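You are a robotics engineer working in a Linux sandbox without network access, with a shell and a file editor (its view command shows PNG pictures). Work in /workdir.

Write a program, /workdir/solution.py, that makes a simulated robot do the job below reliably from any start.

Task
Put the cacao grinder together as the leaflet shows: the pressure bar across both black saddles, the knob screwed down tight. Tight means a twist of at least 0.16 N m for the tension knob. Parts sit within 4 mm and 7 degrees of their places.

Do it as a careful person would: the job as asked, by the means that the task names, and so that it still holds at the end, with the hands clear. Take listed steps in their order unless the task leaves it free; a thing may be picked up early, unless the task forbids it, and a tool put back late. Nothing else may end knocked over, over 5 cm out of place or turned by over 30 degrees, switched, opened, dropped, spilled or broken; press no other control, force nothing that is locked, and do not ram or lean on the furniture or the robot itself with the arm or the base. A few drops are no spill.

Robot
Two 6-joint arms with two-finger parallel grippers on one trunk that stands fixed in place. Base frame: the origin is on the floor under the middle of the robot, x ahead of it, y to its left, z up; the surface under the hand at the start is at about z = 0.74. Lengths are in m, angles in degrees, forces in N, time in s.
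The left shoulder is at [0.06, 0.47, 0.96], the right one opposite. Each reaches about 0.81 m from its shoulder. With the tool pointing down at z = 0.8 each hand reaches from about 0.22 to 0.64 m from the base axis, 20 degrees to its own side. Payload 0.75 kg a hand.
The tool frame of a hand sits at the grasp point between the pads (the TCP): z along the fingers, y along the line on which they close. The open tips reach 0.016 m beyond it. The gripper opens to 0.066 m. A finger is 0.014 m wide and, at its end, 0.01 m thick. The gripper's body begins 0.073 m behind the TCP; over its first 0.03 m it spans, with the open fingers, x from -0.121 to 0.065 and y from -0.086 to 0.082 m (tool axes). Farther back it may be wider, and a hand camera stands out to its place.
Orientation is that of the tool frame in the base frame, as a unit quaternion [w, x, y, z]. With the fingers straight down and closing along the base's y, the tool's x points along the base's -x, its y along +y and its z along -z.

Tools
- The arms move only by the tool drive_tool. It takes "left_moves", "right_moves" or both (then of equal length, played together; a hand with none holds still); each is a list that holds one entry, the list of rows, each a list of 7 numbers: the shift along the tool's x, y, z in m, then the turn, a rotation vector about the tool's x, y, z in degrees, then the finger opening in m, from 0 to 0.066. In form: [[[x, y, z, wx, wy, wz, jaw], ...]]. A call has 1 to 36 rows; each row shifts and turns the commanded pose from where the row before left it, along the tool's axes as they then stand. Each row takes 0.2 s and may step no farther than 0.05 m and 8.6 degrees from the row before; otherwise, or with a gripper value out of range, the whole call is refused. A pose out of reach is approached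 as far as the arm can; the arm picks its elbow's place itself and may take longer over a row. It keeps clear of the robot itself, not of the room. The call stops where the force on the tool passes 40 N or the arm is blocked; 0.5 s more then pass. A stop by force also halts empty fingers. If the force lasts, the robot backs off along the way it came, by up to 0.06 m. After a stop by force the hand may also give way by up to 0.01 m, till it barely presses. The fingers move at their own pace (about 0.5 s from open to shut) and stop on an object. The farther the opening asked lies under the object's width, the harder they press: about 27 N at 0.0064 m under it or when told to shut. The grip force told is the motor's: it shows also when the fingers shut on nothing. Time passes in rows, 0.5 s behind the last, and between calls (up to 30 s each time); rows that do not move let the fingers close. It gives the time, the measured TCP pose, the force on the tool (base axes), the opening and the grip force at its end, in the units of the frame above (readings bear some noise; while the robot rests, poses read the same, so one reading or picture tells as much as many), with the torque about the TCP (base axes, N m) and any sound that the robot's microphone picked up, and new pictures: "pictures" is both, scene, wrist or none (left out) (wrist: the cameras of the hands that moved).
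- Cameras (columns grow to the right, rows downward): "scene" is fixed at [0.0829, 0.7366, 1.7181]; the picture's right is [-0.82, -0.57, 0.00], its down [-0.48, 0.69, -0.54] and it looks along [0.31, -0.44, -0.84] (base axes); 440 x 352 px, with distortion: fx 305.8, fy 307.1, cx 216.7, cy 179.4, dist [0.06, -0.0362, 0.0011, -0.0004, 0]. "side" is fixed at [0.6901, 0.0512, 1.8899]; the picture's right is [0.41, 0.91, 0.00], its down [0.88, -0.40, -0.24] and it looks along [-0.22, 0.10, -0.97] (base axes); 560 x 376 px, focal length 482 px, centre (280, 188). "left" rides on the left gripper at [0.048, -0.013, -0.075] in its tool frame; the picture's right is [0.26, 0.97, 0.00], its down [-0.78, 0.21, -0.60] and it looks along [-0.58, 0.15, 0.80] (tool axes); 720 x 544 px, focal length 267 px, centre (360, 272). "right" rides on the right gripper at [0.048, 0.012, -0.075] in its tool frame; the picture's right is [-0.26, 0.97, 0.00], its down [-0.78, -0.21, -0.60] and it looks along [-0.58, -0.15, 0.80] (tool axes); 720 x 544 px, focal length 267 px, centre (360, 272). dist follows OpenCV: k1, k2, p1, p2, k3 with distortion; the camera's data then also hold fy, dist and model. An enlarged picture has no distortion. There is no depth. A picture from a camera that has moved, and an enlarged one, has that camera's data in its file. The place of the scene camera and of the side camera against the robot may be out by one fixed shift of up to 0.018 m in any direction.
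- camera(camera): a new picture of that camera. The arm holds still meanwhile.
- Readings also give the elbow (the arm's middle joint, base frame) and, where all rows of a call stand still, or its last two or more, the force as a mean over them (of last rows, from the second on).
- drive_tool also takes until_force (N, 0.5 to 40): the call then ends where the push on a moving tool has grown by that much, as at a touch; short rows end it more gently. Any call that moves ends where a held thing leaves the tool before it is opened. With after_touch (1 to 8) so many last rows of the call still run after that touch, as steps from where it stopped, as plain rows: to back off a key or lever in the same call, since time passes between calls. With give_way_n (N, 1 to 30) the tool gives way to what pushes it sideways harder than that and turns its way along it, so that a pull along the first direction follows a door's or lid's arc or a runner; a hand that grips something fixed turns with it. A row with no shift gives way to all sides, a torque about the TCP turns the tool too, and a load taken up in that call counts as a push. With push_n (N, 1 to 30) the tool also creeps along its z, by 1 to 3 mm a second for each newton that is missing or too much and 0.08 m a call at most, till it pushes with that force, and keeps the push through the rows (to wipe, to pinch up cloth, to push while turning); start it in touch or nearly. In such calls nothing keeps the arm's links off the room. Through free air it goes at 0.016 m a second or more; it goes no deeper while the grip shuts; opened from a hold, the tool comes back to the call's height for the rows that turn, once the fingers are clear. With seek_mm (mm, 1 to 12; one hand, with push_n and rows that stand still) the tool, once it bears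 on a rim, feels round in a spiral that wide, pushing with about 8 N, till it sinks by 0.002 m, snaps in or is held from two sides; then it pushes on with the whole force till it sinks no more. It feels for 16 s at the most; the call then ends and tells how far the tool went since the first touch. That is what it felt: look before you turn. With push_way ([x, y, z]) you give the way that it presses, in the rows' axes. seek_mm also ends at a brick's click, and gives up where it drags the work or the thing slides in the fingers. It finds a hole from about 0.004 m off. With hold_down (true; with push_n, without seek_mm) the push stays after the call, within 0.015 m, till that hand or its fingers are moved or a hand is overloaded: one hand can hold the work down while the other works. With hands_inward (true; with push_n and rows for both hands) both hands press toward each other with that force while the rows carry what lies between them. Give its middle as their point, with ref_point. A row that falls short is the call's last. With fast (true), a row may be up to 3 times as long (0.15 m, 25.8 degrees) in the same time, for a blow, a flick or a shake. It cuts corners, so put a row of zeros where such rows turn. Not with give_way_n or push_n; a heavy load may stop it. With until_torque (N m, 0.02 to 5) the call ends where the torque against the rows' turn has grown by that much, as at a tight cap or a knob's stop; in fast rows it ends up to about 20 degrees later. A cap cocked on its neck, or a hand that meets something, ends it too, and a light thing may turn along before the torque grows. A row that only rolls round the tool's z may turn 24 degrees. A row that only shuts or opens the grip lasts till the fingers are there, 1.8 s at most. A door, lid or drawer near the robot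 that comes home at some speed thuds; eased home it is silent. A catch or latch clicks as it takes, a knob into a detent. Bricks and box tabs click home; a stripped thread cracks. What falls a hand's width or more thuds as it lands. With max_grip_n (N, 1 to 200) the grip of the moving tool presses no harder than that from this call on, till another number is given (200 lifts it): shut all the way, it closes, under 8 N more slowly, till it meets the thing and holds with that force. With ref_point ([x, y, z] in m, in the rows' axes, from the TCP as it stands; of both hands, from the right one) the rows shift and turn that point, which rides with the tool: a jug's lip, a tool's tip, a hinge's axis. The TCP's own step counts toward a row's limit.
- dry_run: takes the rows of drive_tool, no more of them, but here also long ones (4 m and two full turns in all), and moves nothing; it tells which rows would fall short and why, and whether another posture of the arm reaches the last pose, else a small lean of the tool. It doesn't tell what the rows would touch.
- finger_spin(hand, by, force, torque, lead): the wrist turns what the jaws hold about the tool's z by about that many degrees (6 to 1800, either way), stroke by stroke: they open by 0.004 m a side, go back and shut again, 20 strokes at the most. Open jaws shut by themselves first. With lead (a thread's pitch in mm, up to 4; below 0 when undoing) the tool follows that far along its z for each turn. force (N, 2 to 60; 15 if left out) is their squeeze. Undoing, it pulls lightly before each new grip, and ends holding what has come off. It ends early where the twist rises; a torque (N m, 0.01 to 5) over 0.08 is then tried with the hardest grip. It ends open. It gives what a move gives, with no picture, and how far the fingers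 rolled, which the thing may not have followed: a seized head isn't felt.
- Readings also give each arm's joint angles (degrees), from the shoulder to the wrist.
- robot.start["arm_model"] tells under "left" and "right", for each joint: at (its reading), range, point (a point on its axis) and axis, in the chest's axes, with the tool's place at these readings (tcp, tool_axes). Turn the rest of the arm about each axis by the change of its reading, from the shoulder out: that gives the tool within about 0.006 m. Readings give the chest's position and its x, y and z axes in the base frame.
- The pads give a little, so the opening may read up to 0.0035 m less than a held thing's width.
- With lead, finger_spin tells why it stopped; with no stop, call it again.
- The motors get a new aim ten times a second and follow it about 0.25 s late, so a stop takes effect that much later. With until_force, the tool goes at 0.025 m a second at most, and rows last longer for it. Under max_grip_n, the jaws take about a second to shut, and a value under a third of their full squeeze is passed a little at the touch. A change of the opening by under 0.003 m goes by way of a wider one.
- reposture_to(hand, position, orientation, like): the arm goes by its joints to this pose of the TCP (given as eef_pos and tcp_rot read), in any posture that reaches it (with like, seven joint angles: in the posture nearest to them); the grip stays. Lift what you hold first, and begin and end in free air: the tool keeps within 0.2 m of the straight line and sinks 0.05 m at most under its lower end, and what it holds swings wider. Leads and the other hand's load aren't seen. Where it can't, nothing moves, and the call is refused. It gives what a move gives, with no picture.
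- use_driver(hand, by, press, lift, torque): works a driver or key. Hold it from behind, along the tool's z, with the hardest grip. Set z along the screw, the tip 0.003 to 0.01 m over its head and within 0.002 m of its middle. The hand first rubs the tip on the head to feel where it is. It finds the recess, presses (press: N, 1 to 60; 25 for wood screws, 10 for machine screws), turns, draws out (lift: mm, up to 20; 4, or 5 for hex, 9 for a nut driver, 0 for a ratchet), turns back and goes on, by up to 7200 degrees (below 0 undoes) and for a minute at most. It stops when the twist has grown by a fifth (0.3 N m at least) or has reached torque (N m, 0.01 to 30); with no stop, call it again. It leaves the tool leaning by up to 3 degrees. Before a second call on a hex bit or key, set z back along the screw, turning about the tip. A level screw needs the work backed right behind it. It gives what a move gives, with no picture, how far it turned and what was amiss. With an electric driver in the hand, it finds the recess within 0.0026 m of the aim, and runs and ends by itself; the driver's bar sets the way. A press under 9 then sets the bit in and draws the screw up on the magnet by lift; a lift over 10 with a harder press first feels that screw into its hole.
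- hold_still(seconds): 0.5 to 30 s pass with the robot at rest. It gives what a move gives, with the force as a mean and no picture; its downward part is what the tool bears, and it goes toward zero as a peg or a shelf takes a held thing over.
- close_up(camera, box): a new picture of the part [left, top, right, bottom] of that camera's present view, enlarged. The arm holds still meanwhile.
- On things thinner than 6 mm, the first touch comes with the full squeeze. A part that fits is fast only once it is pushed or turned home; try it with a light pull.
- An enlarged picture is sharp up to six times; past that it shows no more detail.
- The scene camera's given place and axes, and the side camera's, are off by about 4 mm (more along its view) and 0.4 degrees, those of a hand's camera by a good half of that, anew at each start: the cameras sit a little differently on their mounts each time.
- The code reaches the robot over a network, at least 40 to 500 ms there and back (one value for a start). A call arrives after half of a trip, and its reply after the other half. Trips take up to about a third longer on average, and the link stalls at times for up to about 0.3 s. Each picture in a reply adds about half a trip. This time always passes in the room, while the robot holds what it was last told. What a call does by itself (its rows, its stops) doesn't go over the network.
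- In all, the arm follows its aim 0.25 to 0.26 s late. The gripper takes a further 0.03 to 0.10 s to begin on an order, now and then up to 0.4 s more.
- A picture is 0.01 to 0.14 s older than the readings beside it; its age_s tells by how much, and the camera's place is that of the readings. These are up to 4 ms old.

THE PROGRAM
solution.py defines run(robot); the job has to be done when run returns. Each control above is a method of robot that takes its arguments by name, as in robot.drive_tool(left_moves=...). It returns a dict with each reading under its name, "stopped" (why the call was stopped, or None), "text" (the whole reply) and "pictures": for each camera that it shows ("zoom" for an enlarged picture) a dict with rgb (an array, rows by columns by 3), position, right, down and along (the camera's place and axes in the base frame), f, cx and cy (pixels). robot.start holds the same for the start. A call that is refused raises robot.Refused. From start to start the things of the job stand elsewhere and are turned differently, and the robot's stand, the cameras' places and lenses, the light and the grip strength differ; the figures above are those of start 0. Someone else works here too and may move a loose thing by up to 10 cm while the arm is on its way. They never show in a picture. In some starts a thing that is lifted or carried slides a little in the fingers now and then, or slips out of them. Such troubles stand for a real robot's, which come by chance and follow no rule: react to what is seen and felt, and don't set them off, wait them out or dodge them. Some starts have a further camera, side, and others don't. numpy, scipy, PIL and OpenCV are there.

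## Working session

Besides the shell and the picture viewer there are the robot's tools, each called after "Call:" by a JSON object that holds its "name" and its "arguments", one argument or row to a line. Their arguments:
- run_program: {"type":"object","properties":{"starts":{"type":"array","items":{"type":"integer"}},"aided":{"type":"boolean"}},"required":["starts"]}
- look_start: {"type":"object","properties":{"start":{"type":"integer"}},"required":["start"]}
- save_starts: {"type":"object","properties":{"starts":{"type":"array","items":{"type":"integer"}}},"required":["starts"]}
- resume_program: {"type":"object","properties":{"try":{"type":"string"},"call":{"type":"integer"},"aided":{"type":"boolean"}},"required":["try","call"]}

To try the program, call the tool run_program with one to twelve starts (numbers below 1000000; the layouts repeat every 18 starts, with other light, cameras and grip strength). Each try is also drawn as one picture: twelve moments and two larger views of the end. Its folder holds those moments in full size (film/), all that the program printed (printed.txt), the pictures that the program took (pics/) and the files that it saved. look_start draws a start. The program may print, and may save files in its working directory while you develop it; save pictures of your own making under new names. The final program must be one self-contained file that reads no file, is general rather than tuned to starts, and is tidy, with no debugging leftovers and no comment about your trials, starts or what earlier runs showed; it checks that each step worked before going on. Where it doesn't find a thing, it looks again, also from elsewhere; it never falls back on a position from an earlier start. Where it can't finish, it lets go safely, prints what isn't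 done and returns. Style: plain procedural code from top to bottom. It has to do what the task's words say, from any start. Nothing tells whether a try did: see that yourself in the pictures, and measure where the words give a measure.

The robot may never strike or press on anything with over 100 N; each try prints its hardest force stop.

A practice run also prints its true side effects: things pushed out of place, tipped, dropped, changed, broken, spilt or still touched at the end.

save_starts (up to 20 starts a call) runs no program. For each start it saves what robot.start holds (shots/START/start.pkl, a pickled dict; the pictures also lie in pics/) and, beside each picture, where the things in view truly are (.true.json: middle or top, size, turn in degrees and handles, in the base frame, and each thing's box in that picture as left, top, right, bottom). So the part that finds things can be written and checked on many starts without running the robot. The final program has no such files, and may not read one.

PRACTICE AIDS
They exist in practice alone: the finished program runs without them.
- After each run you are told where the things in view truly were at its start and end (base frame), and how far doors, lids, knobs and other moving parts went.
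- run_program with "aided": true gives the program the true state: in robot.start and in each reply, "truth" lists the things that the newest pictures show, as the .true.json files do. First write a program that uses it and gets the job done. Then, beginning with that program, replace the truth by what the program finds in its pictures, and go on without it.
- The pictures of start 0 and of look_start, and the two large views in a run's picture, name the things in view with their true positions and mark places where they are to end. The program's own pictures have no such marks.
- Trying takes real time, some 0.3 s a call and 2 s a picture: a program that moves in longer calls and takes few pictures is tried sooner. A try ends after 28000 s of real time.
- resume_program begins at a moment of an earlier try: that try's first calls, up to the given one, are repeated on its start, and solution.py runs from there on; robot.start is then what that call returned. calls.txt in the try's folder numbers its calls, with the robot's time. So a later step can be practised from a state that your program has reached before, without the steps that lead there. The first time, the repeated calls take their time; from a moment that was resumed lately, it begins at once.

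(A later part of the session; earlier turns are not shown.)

```bash
cd /workdir; cat src/p7_plan.py
```

```text
# ---------------------------------------------------------------- room for the hand
# The room is a stack of height maps with 1 mm cells, in which everything is grown by each of the clearances.

MAP_CORNER, MAP_SIZE = np.array([0.08, -0.62]), np.array([840, 1680])
CLEARANCES = (20, 12, 8, 5, 3, 2, 1, 0)
CRAMP = dict(zip(CLEARANCES, (0, 0.05, 0.2, 0.6, 1.6, 3.5, 8, np.inf)))
SPARE = 9 * MM


def cells(points):
    return ((points[..., :2] - MAP_CORNER) / MM).astype(np.int32).clip(0, MAP_SIZE - 1)


def top_view(thing):
    """The map's cells around the thing, and its height in each, in tenths of a mm."""
    if "top" not in thing or thing["top"][0] is not thing["pose"]:
        rims = carry(thing["pose"], thing["shape"]["edges"][:, :3])
        low, high = cells(rims.min(0)), cells(rims.max(0)) + 1
        eye = middle(thing) + 200 * UP
        spots = (np.stack(np.mgrid[low[0]:high[0], low[1]:high[1]], -1) + 0.5) * MM + MAP_CORNER
        rays = np.dstack([spots, 0 * spots[..., 0]]).reshape(-1, 3) - eye
        depth = [first_hit(thing["shape"], thing["pose"], eye, part) for part in np.array_split(rays, len(rays) // 4000 + 1)]
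        heights = eye[2] * (1 - np.concatenate(depth).clip(0, 1)).reshape(spots.shape[:2])
        np.maximum.at(heights, tuple((cells(rims) - low).T), rims[:, 2])
        thing["top"] = thing["pose"], np.s_[low[0]:high[0], low[1]:high[1]], np.uint16(heights * 1e4)
    return thing["top"][1:]


def make_room(things, without=()):
    """The room among the things. The robot's stand and what lies well beyond the board count as taken."""
    board = named(things, "board")[0]
    outline = cv2.convexHull(cells(carry(board["pose"], board["shape"]["corners"]))[:, ::-1].copy())
    surface = cv2.fillConvexPoly(np.full(MAP_SIZE, TABLE * 1e4, np.uint16), outline, BOARD_TOP * 1e4)
    tops = np.zeros(MAP_SIZE, np.uint16)
    for thing in things:
        if thing is not board and not any(thing is other for other in without):
            area, heights = top_view(thing)
            tops[area] = np.maximum(tops[area], heights)
    tops[:cells(np.array([0.2, 0]))[0]] = 8350
    tops[:, outline[..., 0].max() + 190:] = tops[outline[..., 1].max() + 170:] = 20000
    room = []
    for clearance, less in zip(CLEARANCES[-2::-1], CLEARANCES[::-1]):
        kernel = cv2.getStructuringElement(cv2.MORPH_ELLIPSE * (clearance != 2), (2 * (clearance - less) + 1,) * 2)
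        tops, surface = cv2.dilate(tops, kernel), cv2.dilate(surface, kernel) if clearance <= 5 else surface
        room.insert(0, np.maximum(tops + 7 * clearance, surface + 12).ravel())
    return room


def clearance(room, points):
    """The clearance in mm of each set of points."""
    result = np.full(len(points), CLEARANCES[0])
    owner, where = np.repeat(np.arange(len(points)), points.shape[1]), cells(points).reshape(-1, 2)
    where, height = where[:, 0] * MAP_SIZE[1] + where[:, 1], points[..., 2].ravel() * 1e4
    for level, less in zip(room, CLEARANCES[1:]):
        hit = np.flatnonzero(height < level[where])
        owner, where, height = owner[hit], where[hit], height[hit]
        result[owner] = less
    return result


def skin(solids, spacing):
    """Points spread over the edges and faces of the solids."""
    points = []
    for solid in solids:
        rims = solid["edges"][:, :3]
        grid = np.meshgrid(*[np.linspace(a, b, int((b - a) / spacing) + 2) for a, b in zip(rims.min(0), rims.max(0))])
        grid = np.stack(grid, -1).reshape(-1, 3)
        points += [solid["corners"], rims, grid[np.abs(depth_inside(solid, grid) - 0.3 * spacing) < 0.31 * spacing]]
    points = np.vstack(points)
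    return np.float32(points[np.unique(np.round(points / spacing), axis=0, return_index=True)[1]])


def hand_skin():
    """Points on the shut hand, and by what share of the opening each moves along y."""
    grown = [hull((solid["corners"] + 4 * MM * np.sign(solid["corners"] - solid["corners"].mean(0))) / MM) for solid in HAND_BODY]
    parts = [(skin(grown[:4], 14 * MM), 0), (skin(grown[4:], 24 * MM), 0)]
    for side in (1, -1):
        fine, coarse = skin(finger(side, 0)[:1], 3 * MM), skin(finger(side, 0), 8 * MM)
        parts += [(points, side / 2) for points in (fine[fine[:, 2] > 0], coarse[coarse[:, 2] <= 0], finger(side, 0)[0]["corners"])]
    return np.float32(np.vstack([points for points, _ in parts])), np.concatenate([[share] * len(points) for points, share in parts])


HAND_POINTS, HAND_SHARES = hand_skin()


@functools.cache
def hand_points(opening, shut=None):
    """Points on the hand at this opening (mm), and on the fingertips at a second one."""
    sets = [HAND_POINTS + np.outer(HAND_SHARES, [0, width * MM, 0]) for width in (opening, shut or opening)]
    return np.float32(np.vstack([sets[0], sets[1][HAND_POINTS[:, 2] > (0 if shut else 1)]]))


@functools.cache
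def part_points(name):
    return skin(SHAPES[name]["solids"], max(4 * MM, SHAPES[name]["reach"] / 14))


def clearance_at(room, poses, points):
    poses = np.float32(poses)
    return np.concatenate([clearance(room, points @ part[:, :3, :3].transpose(0, 2, 1) + part[:, None, :3, 3])
                           for part in np.array_split(poses, len(poses) * len(points) // 200000 + 1)])


def forearm_clearance(room, arm, poses, q):
    """The clearance under the forearm, for tool poses and their joint angles."""
    heading, rise = np.radians(-arm["side"] * q[:, 0]), np.arctan2(UPPER_ARM[2], UPPER_ARM[0]) - np.radians(q[:, 1])
    out = np.stack([np.cos(heading), np.sin(heading), 0 * heading], 1)
    elbow = SHOULDER * [1, arm["side"], 1] + norm(UPPER_ARM) * (out * np.cos(rise)[:, None] + np.outer(np.sin(rise), UP))
    line = np.linspace(elbow, poses[:, :3, 3] - HAND * poses[:, :3, 2], 12, axis=1)
    across = np.cross(out, UP)[:, None]
    return clearance(room, np.hstack([line - 0.042 * UP + k * across for k in (-0.026, 0, 0.026)]))


# ---------------------------------------------------------------- choosing grips
# A grip is the tool's pose in the part's frame. It is listed by its point of contact, the axis along which the
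# fingers close, the part's width there, the least reach of the tips beyond the contact and a cost.

GRIPS = {
    "drum": [((0, 0, 42), 1, 31.5, 5, 0)],
    "ring": [((0, 0, 4), 1, 32, 1, 0)],
    "cradle": [((0, 0, 52), 0, 45.5, 2.5, 0), ((16, 0, 52), 1, 25.8, 2.5, 1.5), ((-16, 0, 52), 1, 25.8, 2.5, 1.5),
               ((0, 26, 53), 0, 15.8, 2.5, 3), ((0, -26, 53), 0, 15.8, 2.5, 3)],
    "runner": [((0, 0, 0), 1, 52, 2.5, 0), ((17, 0, 0), 2, 32.6, 2.5, 1.5)],
    "saddle": [((0, 0, 32), 1, 15.8, 1, 0), ((0, 0, 32), 0, 53.2, 1, 0.7)],
    "scraper": [((0, 0, 70), 0, 42, 1, 0), ((0, 0, 70), 1, 13.6, 2.5, 0)],
    "bar": [((0, 0, 5), 1, 22, 1, 0), ((22, 0, 5), 1, 22, 1, 0.6)],
    "seat": [((0, 0, 4), 1, 26, 1, 0)],
    "spring": [((0, 0, 10), 1, 18.4, 1, 0)],
    "knob": [((0, 0, 19), 0, 37, 2.5, 0)],
}
DEPTHS = {1: 1.2, 2.5: 0.5, 5: 0.15, 9: 0}
PAD = np.array([3.4, 0, 16.4]) * MM
RELAY_COST = 5.0
MASSES = {"drum": 0.93, "runner": 0.19, "cradle": 0.1}


@functools.cache
def symmetries(name):
    period = {"cradle": 180, "saddle": 180, "scraper": 180, "bar": 180, "knob": 72}.get(name, 15)
    turns = [turn(z=yaw) for yaw in range(0, 360, period)]
    flip = nudge(np.r_[0, 0, 0, np.pi, 0, 0], SHAPES[name]["middle"])
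    return np.array(turns + [T @ flip for T in turns if name in ("ring", "runner", "bar", "seat", "spring")])


@functools.cache
def grips_of(name):
    """The grips in which the hand touches the part only with its pads: poses, widths and costs."""
    found = {}
    for point, axis, width, least, cost in GRIPS[name]:
        for sign, angle, depth in itertools.product((1, -1), range(0, 360, 15), DEPTHS):
            R = np.roll(np.eye(3), axis - 1, 0) @ rot(y=angle) @ rot(z=90 - 90 * sign)
            grip = frame(R, np.array(point) * MM - R @ (PAD - depth * MM * UP))
            points = carry(grip, hand_points(width + 2.4))
            if depth >= least and all(depth_inside(solid, points).max() < -1 * MM for solid in SHAPES[name]["solids"]):
                key = min(tuple((np.round(T @ grip, 4) + 0.0).ravel()) for T in symmetries(name))
                found.setdefault(key, (grip, width * MM, cost + DEPTHS[depth]))
    return tuple(np.array(column) for column in zip(*found.values()))


def strain(q):
    """A cost for joint angles near their limits; infinite beyond them."""
    margin = np.minimum(q - LOWEST, HIGHEST - q)
    return np.where(within_limits(q), (np.maximum(1 - np.nan_to_num(margin) / 12, 0) ** 2).sum(-1) * 3, np.inf)


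def hold_costs(arms, room, name, poses, lift):
    """For each pose of the part, each arm and each grip: the cost of holding it there and this much higher.

    Also gives which of the part's symmetries has that cost."""
    grips, widths, _ = grips_of(name)
    turned = symmetries(name)[:, None] @ grips
    best, which = np.full((len(poses), len(arms), len(grips)), np.inf), np.zeros((len(poses), len(arms), len(grips)), int)
    for index, pose in enumerate(poses):
        downward = pose[2, :3] @ turned[..., :3, :3]
        twins, kinds = np.nonzero((downward[..., 2] < -0.3) & (np.abs(downward[..., 1]) < 0.4))
        tools = pose @ turned[twins, kinds]
        joints = [rough_joints(arm, tools) for arm in arms]
        costs = np.array([np.maximum(strain(q), strain(rough_joints(arm, shift(z=lift) @ tools))) for arm, q in zip(arms, joints)])
        costs += 1.5 * (1 + tools[:, 2, 2]) + 6 * tools[:, 2, 1] ** 2
        for width in set(widths):
            own = np.flatnonzero((widths[kinds] == width) & np.isfinite(costs.min(0)))
            if len(own):
                points = hand_points(round((width + SPARE) / MM), round(width / MM))
                costs[:, own] += [CRAMP[free] for free in clearance_at(room, tools[own], points)]
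        for k, (arm, q, cost) in enumerate(zip(arms, joints, costs)):
            own = np.flatnonzero(np.isfinite(cost))
            cost[own] += np.where(forearm_clearance(room, arm, tools[own], q[own]) < 20, np.inf, 0)
            order = own[np.argsort(-cost[own])]
            best[index, k, kinds[order]], which[index, k, kinds[order]] = cost[order], twins[order]
    return best, which


def lift_to_clear(room, name, pose):
    """How far the part must be raised from this pose to be above all that stands around it."""
    lifts = np.arange(0, 0.25, 2 * MM)
    return lifts[np.argmax(clearance_at(room, [shift(z=lift) @ pose for lift in lifts], part_points(name)) >= 3)]


def steady_rests(name):
    """The turns in which the part may be put down on the board."""
    tilts = {"runner": [(0, 90, 0)], "saddle": [(0, 0, 0), (90, 0, 0), (180, 0, 0)], "scraper": [(85.6, 0, 0)],
             "knob": [(0, 0, 0), (180, 0, 0)]}.get(name, [(0, 0, 0)])
    period = {"drum": 1, "ring": 1, "seat": 1, "spring": 1, "knob": 72, "scraper": 360, "saddle": 360}.get(name, 180)
    return [rot(z=yaw) @ rot(*tilt) for tilt in tilts for yaw in range(0, period, 15 if name == "cradle" else 30)
            if yaw < 180 or tilt[0] % 180]


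def free_places(room, board, name):
    """Poses, spread over the board, in which the part would stand clear of everything."""
    shape, places = SHAPES[name], []
    spots = np.stack(np.mgrid[-0.41:0.42:0.015, -0.17:0.18:0.015], -1).reshape(-1, 2)
    spots = carry(board["pose"], np.column_stack([spots, 0 * spots[:, 0]]))
    for R in steady_rests(name):
        poses = np.repeat([resting(shape, R, (0, 0), BOARD_TOP)], len(spots), 0)
        feet = carry(poses[0], shape["corners"])
        feet = feet[feet[:, 2] < BOARD_TOP + 2 * MM]
        poses[:, :2, 3] += spots[:, :2]
        feet = spots[:, None] + feet + 12 * MM * unit(feet * [1, 1, 0])
        poses = poses[(surface_at(board, feet) == BOARD_TOP).all(1)]
        free = clearance_at(room, shift(z=1.5 * MM) @ poses, part_points(name)[::2])
        around = np.float32([(r * np.cos(a), r * np.sin(a), 0) for r in (0.03, 0.05) for a in np.arange(12) * np.pi / 6])
        centres = poses[:, :3, 3] + R @ shape["middle"]
        roomy = free + 0.5 * sum(clearance(room, centres[:, None] + step) for step in around[:, None]) / len(around)
        chosen = []
        for i in np.argsort(-roomy, kind="stable"):
            if free[i] >= 8 and (not chosen or norm(centres[chosen] - centres[i], axis=1).min() > (0.025 if name == "cradle" else 0.055)):
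                chosen.append(i)
        places += list(poses[chosen])
    return places


def plan_move(arms, things, thing, goals):
    """The best way to begin bringing the thing to one of the goals, directly or by way of the board."""
    if thing["name"] == "drum":
        return plan_drum(arms, things, thing, goals[0])
    name, room = thing["name"], make_room(things, [thing])
    grips, widths, grip_costs = grips_of(name)
    lift = lift_to_clear(room, name, thing["pose"]) + 0.04
    pick, pick_twins = hold_costs(arms, room, name, [thing["pose"]], lift)
    pick = pick[0] + grip_costs
    targets = list(goals)
    costs, twins = hold_costs(arms, room, name, targets, lift_to_clear(room, name, targets[0]) + 0.015)
    onward = np.zeros(len(targets))
    if (pick + costs).min() > RELAY_COST + 2 and np.isfinite(pick.min()):
        places = free_places(room, named(things, "board")[0], name)
        more, more_twins = hold_costs(arms, room, name, places, 0.04)
        targets, costs, twins = targets + places, np.vstack([costs, more]), np.vstack([twins, more_twins])
        onward = np.r_[onward, np.full(len(places), np.inf)]
        for _ in range(3):
            rest = (costs + onward[:, None, None]).min(0) + grip_costs
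            onward[len(goals):] = RELAY_COST + (more + rest).min((1, 2), initial=np.inf)
    total = pick + costs + onward[:, None, None]
    target, k, kind = np.unravel_index(total.argmin(), total.shape)
    return {"cost": total.min(), "arm": arms[k], "thing": thing, "grip": grips[kind], "width": widths[kind],
            "from": thing["pose"] @ symmetries(name)[pick_twins[0, k, kind]], "final": target < len(goals),
            "to": targets[target] @ symmetries(name)[twins[target, k, kind]]}


def heavy_route(arm, room, start, goal, hold):
    """Joint angles that carry the drum up from start and over the goal, and the drum's pose there; or None.

    The shoulder can't raise the drum far out. There the elbow lifts alone, and the slanting hand swings round the
    drum's axis to make up for the wrist's outward arc."""
    arm = {**arm, "load": MASSES["drum"]}
    top = np.r_[goal[:2, 3], goal[2, 3] + lift_to_clear(room, "drum", goal) + 0.02]
    corner = np.r_[start[:2, 3], top[2]]
    places = np.vstack([np.linspace(start[:3, 3], corner, 22), np.linspace(corner, top, 12)[1:]])
    slant = (start @ inv(hold))[:3, 2]
    way = np.sign(np.cross(start[:3, 3] - SHOULDER * [1, arm["side"], 1], slant)[2]) or 1
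    turns = np.array([frame(rot(z=way * yaw) @ start[:3, :3]) for yaw in np.arange(0, 180, 0.5)])
    path, index = [], 0
    for place in places:
        joints = rough_joints(arm, frame(p=place) @ turns @ inv(hold))
        if path and overloaded(arm, path[-1]):
            index += np.argmax(joints[index:, 1] > shoulder - 0.05)
            if not joints[index, 1] > shoulder - 0.05:
                return None
        if not within_limits(joints[index]):
            return None
        shoulder = joints[index, 1]
        path.append(joints_for(arm, frame(p=place) @ turns[index] @ inv(hold)))
    return path, frame(p=top) @ turns[index]


def plan_drum(arms, things, drum, goal):
    """The grip in which the drum is easiest to carry to the goal."""
    room, best = make_room(things, [drum]), {"cost": np.inf, "thing": drum}
    for arm, (grip, width, cost), twin in itertools.product(arms, zip(*grips_of("drum")), symmetries("drum")):
        start = drum["pose"] @ twin
        if 10 < np.degrees(np.arccos(-grip[2, 2])) < 35 and within_limits(rough_joints(arm, start @ grip)):
            found = heavy_route(arm, room, start, goal, inv(grip))
            if found:
                path, end = np.array(found[0]), frame(found[1][:3, :3], goal[:3, 3])
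                cost_here = cost + max(strain(path).max(), strain(rough_joints(arm, end @ grip))) + 3 * (1 + grip[2, 2])
                cost_here += np.abs(np.diff(path, axis=0)).sum(0)[3:].sum() / 150 + np.abs(np.diff(path, axis=0)).max() / 10
                cost_here += CRAMP[clearance_at(room, [start @ grip, end @ grip], hand_points(41)).min()]
                if cost_here < best["cost"]:
                    best = {"cost": cost_here, "arm": arm, "thing": drum, "grip": grip, "width": width, "from": start,
                            "final": True, "to": end}
    return best


def seats(name, things):
    """The poses in the grinder at which a part of this kind is still missing, and the thing that they ride on."""
    base = named(things, "base")[0]
    done = [thing for thing in things if thing.get("seated")]
    if name in ("runner", "saddle", "scraper"):
        carrier = named(done, "cradle")[0]
        spot = {"runner": shift(50.6 * MM, 0, 21.8 * MM) @ turn(y=90), "saddle": shift(50.6 * MM, 0, 25.8 * MM),
                "scraper": shift(0, 62.7 * MM, -3.2 * MM) @ turn(z=90)}[name]
        poses = [carrier["pose"] @ turn(z=yaw) @ spot for yaw in (0, 180)]
        return [T for T in poses if all(gap(T, other["pose"])[0] > 0.05 for other in named(done, name))], carrier
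    height = {"drum": 72, "ring": 122, "cradle": 89.4, "bar": 153.2, "seat": 164.5 + 28 * len(named(done, "seat")),
              "spring": 172.5, "knob": 204}[name]
    return [base["pose"] @ shift(z=height * MM) @ turn(z=yaw) for yaw in range(0, 72 if name == "knob" else 1, 18)], base


STEPS = ("drum", "ring", "cradle", "runner", "runner", "saddle", "saddle", "scraper", "scraper", "bar", "seat", "spring",
         "seat", "knob")
```

```bash
cd /workdir; cat src/p8_act.py; cat dev/harness.py dev/common.py dev/load.py dev/survey_probe.py dev/pre.py
```

```text
# ---------------------------------------------------------------- moving about

HOVER = 0.05
ROUND = ("drum", "ring", "seat", "spring", "knob")


def heights_to_joints(arm, T, heights):
    path = [joints_for(arm, shift(z=height) @ T) for height in heights]
    return [q for q in path if q is not None]


def climb(arm, T):
    """Poses in steps straight up from T, drawn in toward the shoulder where that is out of reach."""
    inward = unit((SHOULDER * [1, arm["side"], 1] - T[:3, 3]) * [1, 1, 0])
    poses = [T]
    while poses[-1][2, 3] < 1.15:
        options = np.array([frame(p=0.02 * UP + pull * inward) @ poses[-1] for pull in np.arange(0, 0.04, 0.002)])
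        good = within_limits(rough_joints(arm, options))
        if not good.any():
            break
        poses.append(options[good.argmax()])
    return poses


def carried_points(arm):
    points = hand_points(round(max(arm["jaw"], arm["opening"]) / MM))
    if arm["held"]:
        points = np.vstack([points, np.float32(carry(arm["hold"], part_points(arm["held"]["name"])))])
    return points


def line_clearance(arm, room, a, b):
    """The clearance of the hand, its load and the forearm while the joints go straight from a to b."""
    q = np.linspace(a, b, int(np.abs(a - b) @ [1, 1, 1, 0.4, 0.4, 0.2]) + 2)
    poses = np.array([shift(z=-0.01) @ tool_pose(arm, angles, np.zeros(6)) for angles in q])
    if not within_limits(q[1:-1]).all():
        return 0
    return min(clearance_at(room, poses, carried_points(arm)).min(), forearm_clearance(room, arm, poses, q).min())


def ready_joints(arm):
    return solve(arm["side"], frame(DOWN, (0.3, 0.47 * arm["side"], 1.1)))


def route(arm, room, T):
    """Joint angles that lead up from where the hand is, across above everything, and down to T; None if there are none."""
    ends = [climb(arm, tool_pose(arm)), climb(arm, T)]
    joints = [[joints_for(arm, pose) for pose in poses] for poses in ends]
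    if any(q is None for q in joints[0] + joints[1]):
        return None
    free = [clearance_at(room, shift(z=-0.01) @ np.array(poses), carried_points(arm)) for poses in ends]
    for needed, detour in itertools.product((20, 12, 5), (False, True)):
        for height in np.arange(0.78, 1.17, 0.03):
            i, j = (next((k for k, pose in enumerate(poses) if pose[2, 3] >= height and room_at[k] >= needed), len(poses) - 1)
                    for poses, room_at in zip(ends, free))
            corners = [joints[0][i], joints[1][j]]
            if detour:
                corners.insert(1, np.r_[np.mean(corners, 0)[0], ready_joints(arm)[1:5], np.mean(corners, 0)[5]])
            if all(line_clearance(arm, room, a, b) >= needed for a, b in zip(corners, corners[1:])):
                return joints[0][1:i + 1] + corners[1:] + joints[1][:j + 1][::-1]
    return None


def travel(arm, things, T):
    """Takes the hand to T and lets it come to rest. Tells whether it got there."""
    now = tool_pose(arm)
    if gap(shift(z=T[2, 3] - now[2, 3]) @ now, T) < (3 * MM, 3) and gap(now, T)[1] < 3:
        path = heights_to_joints(arm, T, np.linspace(now[2, 3] - T[2, 3], 0, 4)[1:])
    else:
        path = route(arm, make_room(things, [arm["held"]]), T)
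    return path is not None and follow(arm, path, 0.6 if arm["load"] > 0.3 else 1.0, rest=3)


def park(arm, things):
    if np.abs(arm["q"] - ready_joints(arm)).max() > 8:
        travel(arm, things, tool_pose(arm, ready_joints(arm)))


def move_vertically(arm, T, pace=0.4, rest=0, free=True):
    """Takes the hand to T, which lies above or below it."""
    drop = tool_pose(arm)[2, 3] - T[2, 3]
    return follow(arm, heights_to_joints(arm, T, np.linspace(drop, 0, int(abs(drop) / 0.015) + 3)[1:]), pace, rest, free)


def set_jaw(arm, opening):
    arm["jaw"] = float(np.clip(opening, 0, OPEN))
    send(arm, [], rest=2)


# ---------------------------------------------------------------- looking closely

def take_picture(arm, points=None):
    """A view from where the hand rests, enlarged around the points if there are any."""
    size = np.array(arm["lens"]["rgb"].shape[1::-1])
    box = np.r_[0, 0, size]
    if points is not None:
        pixels = project({**arm["lens"], "pose": tool_pose(arm) @ camera_mount(arm)}, points).clip(0, size)
        half = size / 2 * np.clip(((np.ptp(pixels, axis=0) + 40) / size).max(), 1 / 6, 1)
        centre = np.clip((pixels.min(0) + pixels.max(0)) / 2, half, size - half)
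        box = np.r_[centre - half, centre + half]
    return hand_view(arm, arm["robot"].close_up(camera=arm["hand"], box=box.round().astype(int).tolist())["pictures"]["zoom"])


def corners_of(thing):
    return carry(thing["pose"], thing["shape"]["corners"])


def all_but(things, *left_out):
    return [thing for thing in things if not any(thing is other for other in left_out) and thing["name"] != "board"]


def enough(thing):
    """The share of its edges that must be found for a thing to count as seen."""
    return 0.25 if thing["name"] == "runner" else 0.42


def refit(thing, views, things, prior, reach):
    """The best pose near the thing's supposed one, and the share of its edges found there."""
    scene, blockers = placed([thing]), placed(all_but(things, thing))
    starts = [np.eye(4)] + [slide for _, slide in slide_search(views[0], scene, 2 * reach, blockers)]
    motion, share, _ = max((fit(views, scene, prior, reach, blockers, start) for start in starts), key=lambda found: found[1])
    return motion @ thing["pose"], share


def check_lying(thing, views, things):
    """Corrects the pose of a loose thing, taking it to lie flat unless it shows otherwise. Tells whether it is there."""
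    pose, share = refit(thing, views, things, lying_prior(), 5 * MM)
    faces = ConvexHull(thing["shape"]["corners"]).equations[:, :3] @ pose[:3, :3].T
    centre = carry(pose, thing["shape"]["middle"])
    flat = resting(thing["shape"], swing(faces[faces[:, 2].argmin()], -UP) @ pose[:3, :3], centre, 0)
    for surface in (TABLE, BOARD_TOP):
        if abs(carry(flat, thing["shape"]["middle"])[2] + surface - centre[2]) < 5 * MM and gap(flat, pose)[1] < 12:
            level = refit({**thing, "pose": shift(z=surface) @ flat}, views, all_but(things, thing),
                          spread((5, 5, 0.3), (0.2, 0.2, 10)), 2 * MM)
            pose, share = level if level[1] > share - 0.04 else (pose, share)
    if share > enough(thing):
        thing["pose"] = pose
    return share > enough(thing)


def check_hold(arm, views, things):
    """Corrects how the part sits between the pads. Tells whether it is seen there."""
    thing, tool = arm["held"], views[0]["tool"]
    thing["pose"] = tool @ arm["hold"]
    pose, share = refit(thing, views, things, spread((2, 0.4, 2), (1.5, 5, 1.5), tool[:3, :3]), 2.5 * MM)
    if share > enough(thing):
        thing["pose"], arm["hold"] = pose, inv(tool) @ pose
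    return share > enough(thing)


def check_carrier(carrier, views, things):
    """Corrects the pose of the base or the cradle, with all that sits on it. Tells whether it is seen."""
    riders = [thing for thing in things if thing.get("seated") and
              (carrier["name"] == "base" or thing["name"] in ("cradle", "runner", "saddle", "scraper"))]
    firm = [carrier] + named(riders, "drum")
    prior = spread((2, 2, 0.6), (0.15, 0.15, 1)) if carrier["name"] == "base" else spread((2, 2, 0.6), (0.5, 0.5, 3))
    motion, share, _ = fit(views, placed(firm), prior, 3 * MM, placed(all_but(things, *firm)))
    if share > 0.4:
        for thing in all_but(riders, carrier) + [carrier]:
            thing["pose"] = motion @ thing["pose"]
    return share > 0.4


# ---------------------------------------------------------------- picking and placing

def pick_up(plan, things):
    """Takes the thing as planned. Gives what went wrong, or None."""
    arm, thing = plan["arm"], plan["thing"]
    thing["pose"] = plan["from"]
    lift = lift_to_clear(make_room(things, [thing]), thing["name"], thing["pose"])
    hover = shift(z=max(HOVER, lift + 0.02)) @ thing["pose"] @ plan["grip"]
    roomy = clearance_at(make_room(things), [hover], hand_points(66))[0] >= 5
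    arm["jaw"] = OPEN if roomy else min(OPEN, plan["width"] + SPARE)
    if not travel(arm, things, hover):
        return "no way to it"
    if not check_lying(thing, [take_picture(arm, corners_of(thing))], things):
        return "not there"
    tool = thing["pose"] @ plan["grip"]
    if gap(tool, plan["from"] @ plan["grip"])[0] > 3 * MM or gap(tool, plan["from"] @ plan["grip"])[1] > 6:
        return "lies otherwise"
    arm["jaw"] = min(OPEN, plan["width"] + SPARE)
    move_vertically(arm, shift(z=0.016) @ tool)
    settle(arm, shift(z=0.016) @ tool, PAD, 1.5 * MM, 4 * MM, 2)
    move_vertically(arm, shift(z=0.001) @ tool, 0.15, free=False)
    settle(arm, tool, PAD, 1.0 * MM, 0.8 * MM, 4)
    arm["hold"] = inv(tool_pose(arm)) @ thing["pose"]
    set_jaw(arm, 0)
    if abs(arm["opening"] + 1.5 * MM - plan["width"]) > 4 * MM:
        set_jaw(arm, plan["width"] + SPARE)
        move_vertically(arm, hover, rest=3)
        return "missed"
    grip = inv(arm["hold"])
    square_on = frame(swing(grip[:3, 1], plan["grip"][:3, 1]) @ grip[:3, :3])
    square_on[:3, 3] = carry(grip, PAD) - square_on[:3, :3] @ PAD
    square_on = square_on @ shift(y=(plan["grip"][:3, 3] - square_on[:3, 3]) @ square_on[:3, 1])
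    arm["hold"], arm["held"], arm["load"] = inv(square_on), thing, MASSES.get(thing["name"], 0.02)
    thing["seated"] = False
    return None if thing["name"] == "drum" or move_vertically(arm, hover, 0.25) else "slipped"


def lower(arm, target, point):
    """Lowers the held part to the target in short steps. Gives the height at which it was held up, or 0."""
    tool = target @ inv(arm["hold"])
    while True:
        height = carry(tool_pose(arm), point)[2] - carry(tool, point)[2]
        aim = max(height - 9 * MM, 0)
        through = move_vertically(arm, shift(z=aim) @ tool, 0.12, free=False)
        height = carry(tool_pose(arm), point)[2] - carry(tool, point)[2]
        if height < 2.5 * MM:
            return 0
        if not through or height > aim + 4 * MM:
            return height


def put_down(plan, things):
    """Carries the held part to its target, lowers it there and lets go. Gives what went wrong, or None."""
    arm, thing, target = plan["arm"], plan["thing"], plan["to"]
    carrier = seats(thing["name"], things)[1]
    room = make_room(things, [thing])
    lift = lift_to_clear(room, thing["name"], target)
    if thing["name"] == "drum":
        found = heavy_route(arm, room, tool_pose(arm) @ arm["hold"], target, arm["hold"])
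        if not found or not follow(arm, found[0], 0.6, rest=3):
            return "not carried"
        target = frame(upright(found[1], 0)[:3, :3], target[:3, 3])
    elif not travel(arm, things, shift(z=lift + 0.012) @ target @ inv(arm["hold"])):
        return "not carried"
    on_carrier = inv(carrier["pose"]) @ target
    thing["pose"] = tool_pose(arm) @ arm["hold"]
    views = [take_picture(arm, np.vstack([corners_of(thing), corners_of(thing) - 0.03 * UP]))]
    check_hold(arm, views, things)
    if plan["final"] and thing["name"] != "drum":
        check_carrier(carrier, views + [take_picture(arm)], things)
        target = carrier["pose"] @ on_carrier
    feet = carry(target, thing["shape"]["corners"])
    point = carry(arm["hold"] @ inv(target), np.r_[carry(target, thing["shape"]["middle"])[:2], feet[:, 2].min()])
    entry = shift(z=lift + 0.001) @ target @ inv(arm["hold"])
    move_vertically(arm, entry, 0.15)
    settle(arm, entry, point, yaw=8 if thing["name"] in ROUND else 0.7)
    if thing["name"] in ROUND:
        target = target @ turn(z=rotvec(inv(target) @ tool_pose(arm) @ arm["hold"])[2])
    stuck = lower(arm, target, point)
    thing["pose"] = tool_pose(arm) @ arm["hold"]
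    if stuck:
        return f"stuck {stuck / MM:.1f}"
    thing["pose"], thing["seated"] = target, plan["final"]
    arm["held"] = None
    set_jaw(arm, plan["width"] + SPARE)
    arm["load"] = 0.0
    move_vertically(arm, shift(z=max(HOVER, lift + 0.012)) @ tool_pose(arm))
    set_jaw(arm, OPEN)
    pose, share = refit(thing, [take_picture(arm, corners_of(thing))], things, spread(2, 3), 3 * MM)
    plan["seen"] = inv(target) @ pose, share
    if share > enough(thing) and thing["name"] in ("cradle", "runner"):
        thing["pose"] = pose
    return None
"""Dev harness: logging, checkpoints. exec'd into solution's globals after src."""
import pickle,os,time,sys
np.set_printoptions(precision=2,suppress=True,linewidth=200)
LOG=open('log.txt','w'); CALLS=[0]; NOW=[0.0]; PIC=[0]; LAST={}
def log(*a): print(f'[{CALLS[0]} {NOW[0]:.0f}]',*a,file=LOG,flush=True)
class Proxy:
    def __init__(s,r): s._r=r; s.start=r.start; s.Refused=r.Refused
    def __getattr__(s,n):
        f=getattr(s._r,n)
        def g(**k):
            CALLS[0]+=1; r=f(**k); NOW[0]=r.get('t',NOW[0])
            if r.get('truth'): LAST['truth']=r['truth']
            if r.get('stopped'): log('STOPPED',n,r['stopped'])
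            t=r.get('text','')
            for line in t.split('\n'):
                if 'sound' in line or 'heard' in line or 'microphone' in line: log('SOUND',line)
            return r
        return g
def d6(T,p=None):
    p=np.zeros(3) if p is None else p
    return f'{((carry(T,p)-p)*1000).round(1)} {rotvec(T).round(1)}'
def overlay(tag,views,scenes,blockers=()):
    for v in views:
        im=v['rgb'].copy()
        for scene,col in scenes:
            P,_,_,_=seen_edges(v,scene,list(blockers)+v.get('blockers',[]),500)
            for u in project(v,P): cv2.circle(im,(int(u[0]*16),int(u[1]*16)),12,col,-1,cv2.LINE_AA,4)
        os.makedirs('ov',exist_ok=True); PIC[0]+=1; cv2.imwrite(f'ov/{CALLS[0]:03d}_{PIC[0]}_{tag}.jpg',im[...,::-1],[1,88])
def wrap(name):
    def deco(f):
        real=globals()[name]; globals()[name]=lambda *a,**k:f(real,*a,**k)
    return deco
def strip(t): return {k:v for k,v in t.items() if k not in('top',) and (k!='shape' or t['name']=='leaflet')}
def dump_case(tag,views,things,**more):
    os.makedirs('cases',exist_ok=True)
    V=[{'jpg':cv2.imencode('.png',v['rgb'])[1],**{k:v[k] for k in('pose','f','centre','tool','opening','q','torque')},'hand':v['arm']['hand']} for v in views]
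    pickle.dump((V,[strip(t) for t in things],more),open(f'cases/{CALLS[0]:03d}_{tag}.pkl','wb'))
@wrap('refit')
def _(real,thing,views,things,prior,reach):
    pose,share=real(thing,views,things,prior,reach)
    log('  refit',thing['name'],d6(pose@inv(thing['pose']),middle(thing)),round(share,2)); return pose,share
@wrap('check_lying')
def _(real,thing,views,things):
    dump_case('lying_'+thing['name'],views,things,index=[t is thing for t in things].index(True))
    r=real(thing,views,things); overlay('lying_'+thing['name'],views,[(placed([thing]),(255,0,255))],placed(all_but(things,thing))); return r
@wrap('check_hold')
def _(real,arm,views,things):
    h=arm['hold']; dump_case('hold_'+arm['held']['name'],views,things,hold=h,index=[t is arm['held'] for t in things].index(True))
    r=real(arm,views,things); log('  hold change (tool axes)',d6(arm['hold']@inv(h),PAD),r)
    overlay('hold_'+arm['held']['name'],views,[(placed([arm['held']]),(255,0,255))]); return r
@wrap('check_carrier')
def _(real,carrier,views,things):
    T=carrier['pose']; dump_case('carrier',views,things); r=real(carrier,views,things); log('  carrier',carrier['name'],d6(carrier['pose']@inv(T),T[:3,3]+0.15*UP*(carrier['name']=='base')),r)
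    overlay('carrier',views,[(placed([carrier]+[t for t in things if t.get('seated') and t is not carrier]),(0,255,255))],placed(all_but(things))); return r
@wrap('settle')
def _(real,arm,T,point,*a,**k):
    e=lambda:((carry(tool_pose(arm),point)-carry(T,point))*1000).round(1)
    e0,c=e(),CALLS[0]; r=real(arm,T,point,*a,**k); log('  settle',e0,'->',e(),rotvec(tool_pose(arm)@inv(T)).round(1),CALLS[0]-c); return r
@wrap('move_vertically')
def _(real,arm,T,*a,**k):
    r=real(arm,T,*a,**k); log('   vert z',round(T[2,3]*1000,1),((carry(tool_pose(arm),PAD)-carry(T,PAD))*1000).round(1),'F',arm['reply'][arm['hand']+'_wrist_force'],'w',round(arm['opening']*1000,1),'lag',(arm['aim']-arm['q']).round(1)); return r
@wrap('set_jaw')
def _(real,arm,o):
    r=real(arm,o); log('  jaw',round(o*1000,1),round(arm['opening']*1000,1),arm['reply'][arm['hand']+'_gripper_force']); return r
@wrap('travel')
def _(real,arm,things,T):
    r=real(arm,things,T); log('  travel',arm['hand'],r,d6(tool_pose(arm)@inv(T),T[:3,3]),'q',arm['q'].round()); return r
def checkpoint(arms,things,**more):
    os.makedirs('cp',exist_ok=True)
    A=[{k:v for k,v in a.items() if k not in('robot','reply','held')} for a in arms]
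    pickle.dump((A,[strip(t) for t in things],more,CALLS[0]),open(f'cp/{CALLS[0]}.pkl','wb')); log('CHECKPOINT',CALLS[0],more)
def restore(robot,path):
    A,things,more,CALLS[0]=pickle.load(open(path,'rb'))
    for t in things: t.setdefault('shape',SHAPES.get(t['name']))
    for a in A: a.update(robot=robot,held=None)
    return A,things,more
def preloaded(robot):
    s=int(os.getcwd().split('start')[-1]); E,P=pickle.load(open(f'/workdir/dev/cal/{s}.pkl','rb')); X=pickle.load(open(f'/workdir/dev/cal/pre{s}.pkl','rb'))
    arms=[make_arm(robot,h) for h in('left','right')]
    for a in arms: a.update(X[0][a['hand']]); sync(a,ready_joints(a))
    things=X[1]
    for t in things: t.setdefault('shape',SHAPES.get(t['name']))
    return arms,things
def tilt(T): return round(np.degrees(np.arccos(min(1,-T[2,2]))))*(1 if T[2,0]>0 else -1)
import sys,glob,pickle,json,time,os
os.environ.setdefault('OPENBLAS_NUM_THREADS','1')
sys.path.insert(0,'/workdir/dev')
from mont import montage
def _load(g,upto='p9'):
    for f in sorted(glob.glob('/workdir/src/p*.py')):
        if os.path.basename(f)<upto: exec(compile(open(f).read(),f,'exec'),g)
_load(globals())
np.set_printoptions(precision=3,suppress=True,linewidth=200)
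def draw(view,scene,blockers=(),im=None,col=(255,0,255),most=1500,r=1):
    im=view['rgb'].copy() if im is None else im
    P,t,o,ol=seen_edges(view,scene,list(blockers)+view.get('blockers',[]),most)
    for u,k in zip(project(view,P),ol): cv2.circle(im,(int(u[0]*16),int(u[1]*16)),int(r*12),col if k else (0,255,255),-1,cv2.LINE_AA,4)
    return im
def survey(s):
    f=sorted(glob.glob(f'/workdir/runs/*_start{s}/survey.pkl'))[0]
    V,E,T=pickle.load(open(f,'rb'))
    arms={h:{'hand':h,'side':1 if h=='left' else -1,'errors':USUAL_ERRORS.copy(),'eye':E[h],'load':0.0} for h in E}
    views=[]
    for i,(h,q,o,p) in enumerate(V):
        sv=lambda p:solve(arms[h]['side'],make_view(p)['pose']@inv(E[h]))
        arms[h]['q']=q+sv(p)-sv(V[i-i%3][3]); arms[h]['opening']=o; views.append(hand_view(arms[h],p))
    for a in arms.values():
        own=[v for v in views[::3] if v['arm'] is a]; find_fingers(a,own)
        for v in views: place_view(v)
        balance_colours(a,own)
    return arms,views
sys.path.insert(0,'/workdir')
def truth(s):
    T={}
    for f in glob.glob(f'/workdir/shots/{s%18}/pics/*.true.json'):
        for t in json.load(open(f))['things']: T[(t['name'],tuple(t['centre']))]=t
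    return sorted(T.values(),key=lambda t:t['name'])
def big_truth(s):
    T={t['name'].split()[-1]:t for t in truth(s)}
    return [{'name':n,'shape':SHAPES[n],'pose':frame(rot(z=T[n]['yaw']),(*T[n]['centre'][:2],0.754))} for n in('base','drum','cradle')]

def calibrated(s):
    arms,views=survey(s); E,P=pickle.load(open(f'/workdir/dev/cal/{s}.pkl','rb')); things=big_truth(s)+[make_thing('board',None)]
    for h in arms: arms[h]['errors']=E[h]
    for t,T in zip(things,P): t['pose']=T
    for v in views: place_view(v)
    return arms,views,things

def small_truth(s,things):
    T0=big_truth(s); A=np.array([t['pose'][:2,3] for t in T0]); B=np.array([t['pose'][:2,3] for t in things[:3]])
    a,b=A-A.mean(0),B-B.mean(0); th=np.degrees(np.arctan2((a[:,0]*b[:,1]-a[:,1]*b[:,0]).sum(),(a*b).sum())); R=rot(z=th)
    M=frame(R,np.r_[B.mean(0),0]-R@np.r_[A.mean(0),0])
    return [(t['name'].split()[-1],carry(M,t['centre']),t) for t in truth(s) if t['name'].split()[-1] in('ring','seat','spring','knob','runner','saddle','scraper','bar','holder','rest')]

def layout(s):
    E,P=pickle.load(open(f'/workdir/dev/cal/{s}.pkl','rb'))
    arms=[{'hand':h,'side':1 if h=='left' else -1,'errors':E[h],'load':0.0} for h in('left','right')]
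    things=[{'name':n,'pose':T,'shape':sh or SHAPES[n]} for n,T,sh in pickle.load(open(f'/workdir/dev/cal/things{s}.pkl','rb'))]
    TR=small_truth(s,things); b=named(things,'board')[0]
    things=[x for x in things if x['name'] not in('spring','runner') or min(norm(middle(x)-c) for n,c,t in TR if n==x['name'])<0.012]
    for n,c,t in TR:
        if min([norm(middle(x)-c) for x in named(things,n)],default=9)>0.015:
            R=rot(z=t['yaw'])@(rot(y=90) if n=='runner' else np.eye(3)); things.append(make_thing(n,frame(R,c-R@SHAPES[n]['middle'])))
    for x in things:
        if x['name'] in GRIPS and x['name'] not in('drum','cradle'):
            sh=x['shape']; R=x['pose'][:3,:3]; N=ConvexHull(sh['corners']).equations[:,:3]@R.T; n=N[N[:,2].argmin()]
            if n[2]<-0.99: R=swing(n,-UP)@R
            low=carry(x['pose'],sh['corners']); sf=surface_at(b,low[low[:,2].argmin()])
            if abs(low[:,2].min()-sf)<0.005: x['pose']=resting(sh,R,middle(x),sf)
    return arms,things
import glob,os
def load(g,upto='p9z'):
    for f in sorted(glob.glob('/workdir/src/p*.py')):
        if os.path.basename(f)<upto: exec(compile(open(f).read(),f,'exec'),g)
import sys,pickle,os; sys.path.insert(0,'/workdir/dev')
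from load import load; load(globals())
def down(p,yaw=0,pitch=0,spin=0): return frame(rot(z=yaw)@rot(y=-pitch)@DOWN@rot(z=spin),p)
SURVEY={'left':[((.33,.62,1.05),0,0,0),((.55,.62,1.04),0,5,0),((.55,.30,1.05),-20,10,-20),((.33,.28,1.06),0,-5,0),((.33,.0,1.05),-60,15,-60),((.40,.10,1.05),10,20,-20),((.5,.08,1.05),-40,28,-40),((.62,.14,1.05),-30,45,-150),((.45,.35,1.05),-70,25,80),((.68,.42,1.04),-5,35,160)],
 'right':[((.33,-.3,1.05),0,0,0),((.33,-.02,1.05),55,12,55),((.4,-.05,1.05),10,25,20),((.52,-.08,1.05),40,28,40),((.55,-.32,1.04),15,5,15),((.64,-.2,1.05),25,40,150),((.42,-.1,1.05),80,25,-60)]}
def run(robot):
    A={h:make_arm(robot,h) for h in('left','right')}; V=[]; LOG=[]
    def log(a,tag): LOG.append((tag,a['hand'],a['aim'].copy(),a['goal'].copy(),a['q'].copy(),a['way'].copy(),gravity_torque(a,a['q']),a['reply']['t']))
    def park(a): follow(a,[solve(a['side'],down((.3,.47*a['side'],1.1)))]); log(a,'park')
    for a in A.values(): sync(a,solve(a['side'],down((.3,.47*a['side'],1.1))))
    for h in('left','right'):
        a=A[h]
        for p in SURVEY[h]:
            follow(a,[solve(a['side'],down(*p))],pictures='wrist'); log(a,'survey')
            V.append((h,a['q'].copy(),a['opening'],a['reply']['pictures'][h]))
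            for box in([20,0,380,272],[340,0,700,272]): V.append((h,a['q'].copy(),a['opening'],robot.close_up(camera=h,box=box)['pictures']['zoom']))
        park(a)
    pickle.dump((V,{h:A[h]['eye'] for h in A},robot.start['truth']),open('survey.pkl','wb'))
    a=A['left']; rng=np.random.default_rng(int(a['q'][0]*1000)%1000)
    real=robot.drive_tool; n=[0]
    def counted(**k): n[0]+=1; return real(**k)
    a['robot']=type('R',(),{'drive_tool':staticmethod(counted)})
    out=open('settle.txt','w')
    for k in range(10):
        q=np.array([25,0,(75,55,42,33,27)[k%5],0,0,0.])+rng.normal(size=6)*[5,0,1,10,0,30]; q[1]=(82-q[2])*0.62+5+rng.normal()*1.5; q[4]=180-q[1]-q[2]-rng.uniform(15,35)
        if k%2: follow(a,[q+[0,-2,-4,0,0,0]])
        follow(a,[q]); log(a,'far')
        for it in range(2): send(a,[],rest=3); log(a,'rest')
        T=shift(*rng.normal(size=2)*0.003,-0.02)@tool_pose(a,q); g=joints_for(a,T)
        if g is None: continue
        follow(a,[g],pace=0.2); log(a,'near'); pt=np.array([0,0,0.02]); e0=(carry(tool_pose(a),pt)-carry(T,pt))*1000; n[0]=0
        e=settle(a,T,pt); log(a,'settled'); P=tool_pose(a); c=n[0]
        way=np.array([0,1,0,0,0,0]); q1=a['q']+[0,0.6,0,0,0,0]; follow(a,[a['q']+[0,0.3,0,0,0,0],q1]); log(a,'dip')
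        print(round(q[2]),e0.round(1),c,((carry(P,pt)-carry(T,pt))*1000).round(1),round(gap(P,T)[1],1),'dip',((carry(tool_pose(a),pt)-carry(tool_pose(a,q1),pt))*1000).round(1),round(P[2,3],3),file=out)
    pickle.dump(LOG,open('log.pkl','wb'))
from common import *
for s in map(int,sys.argv[1:]):
    A,_,_=calibrated(s); _,things=layout(s)
    pickle.dump(({h:{k:a[k] for k in('errors','eye','grey','vivid')} for h,a in A.items()},[{k:v for k,v in t.items() if k!='shape' or t['name']=='leaflet'} for t in things]),open(f'cal/pre{s}.pkl','wb'))
```

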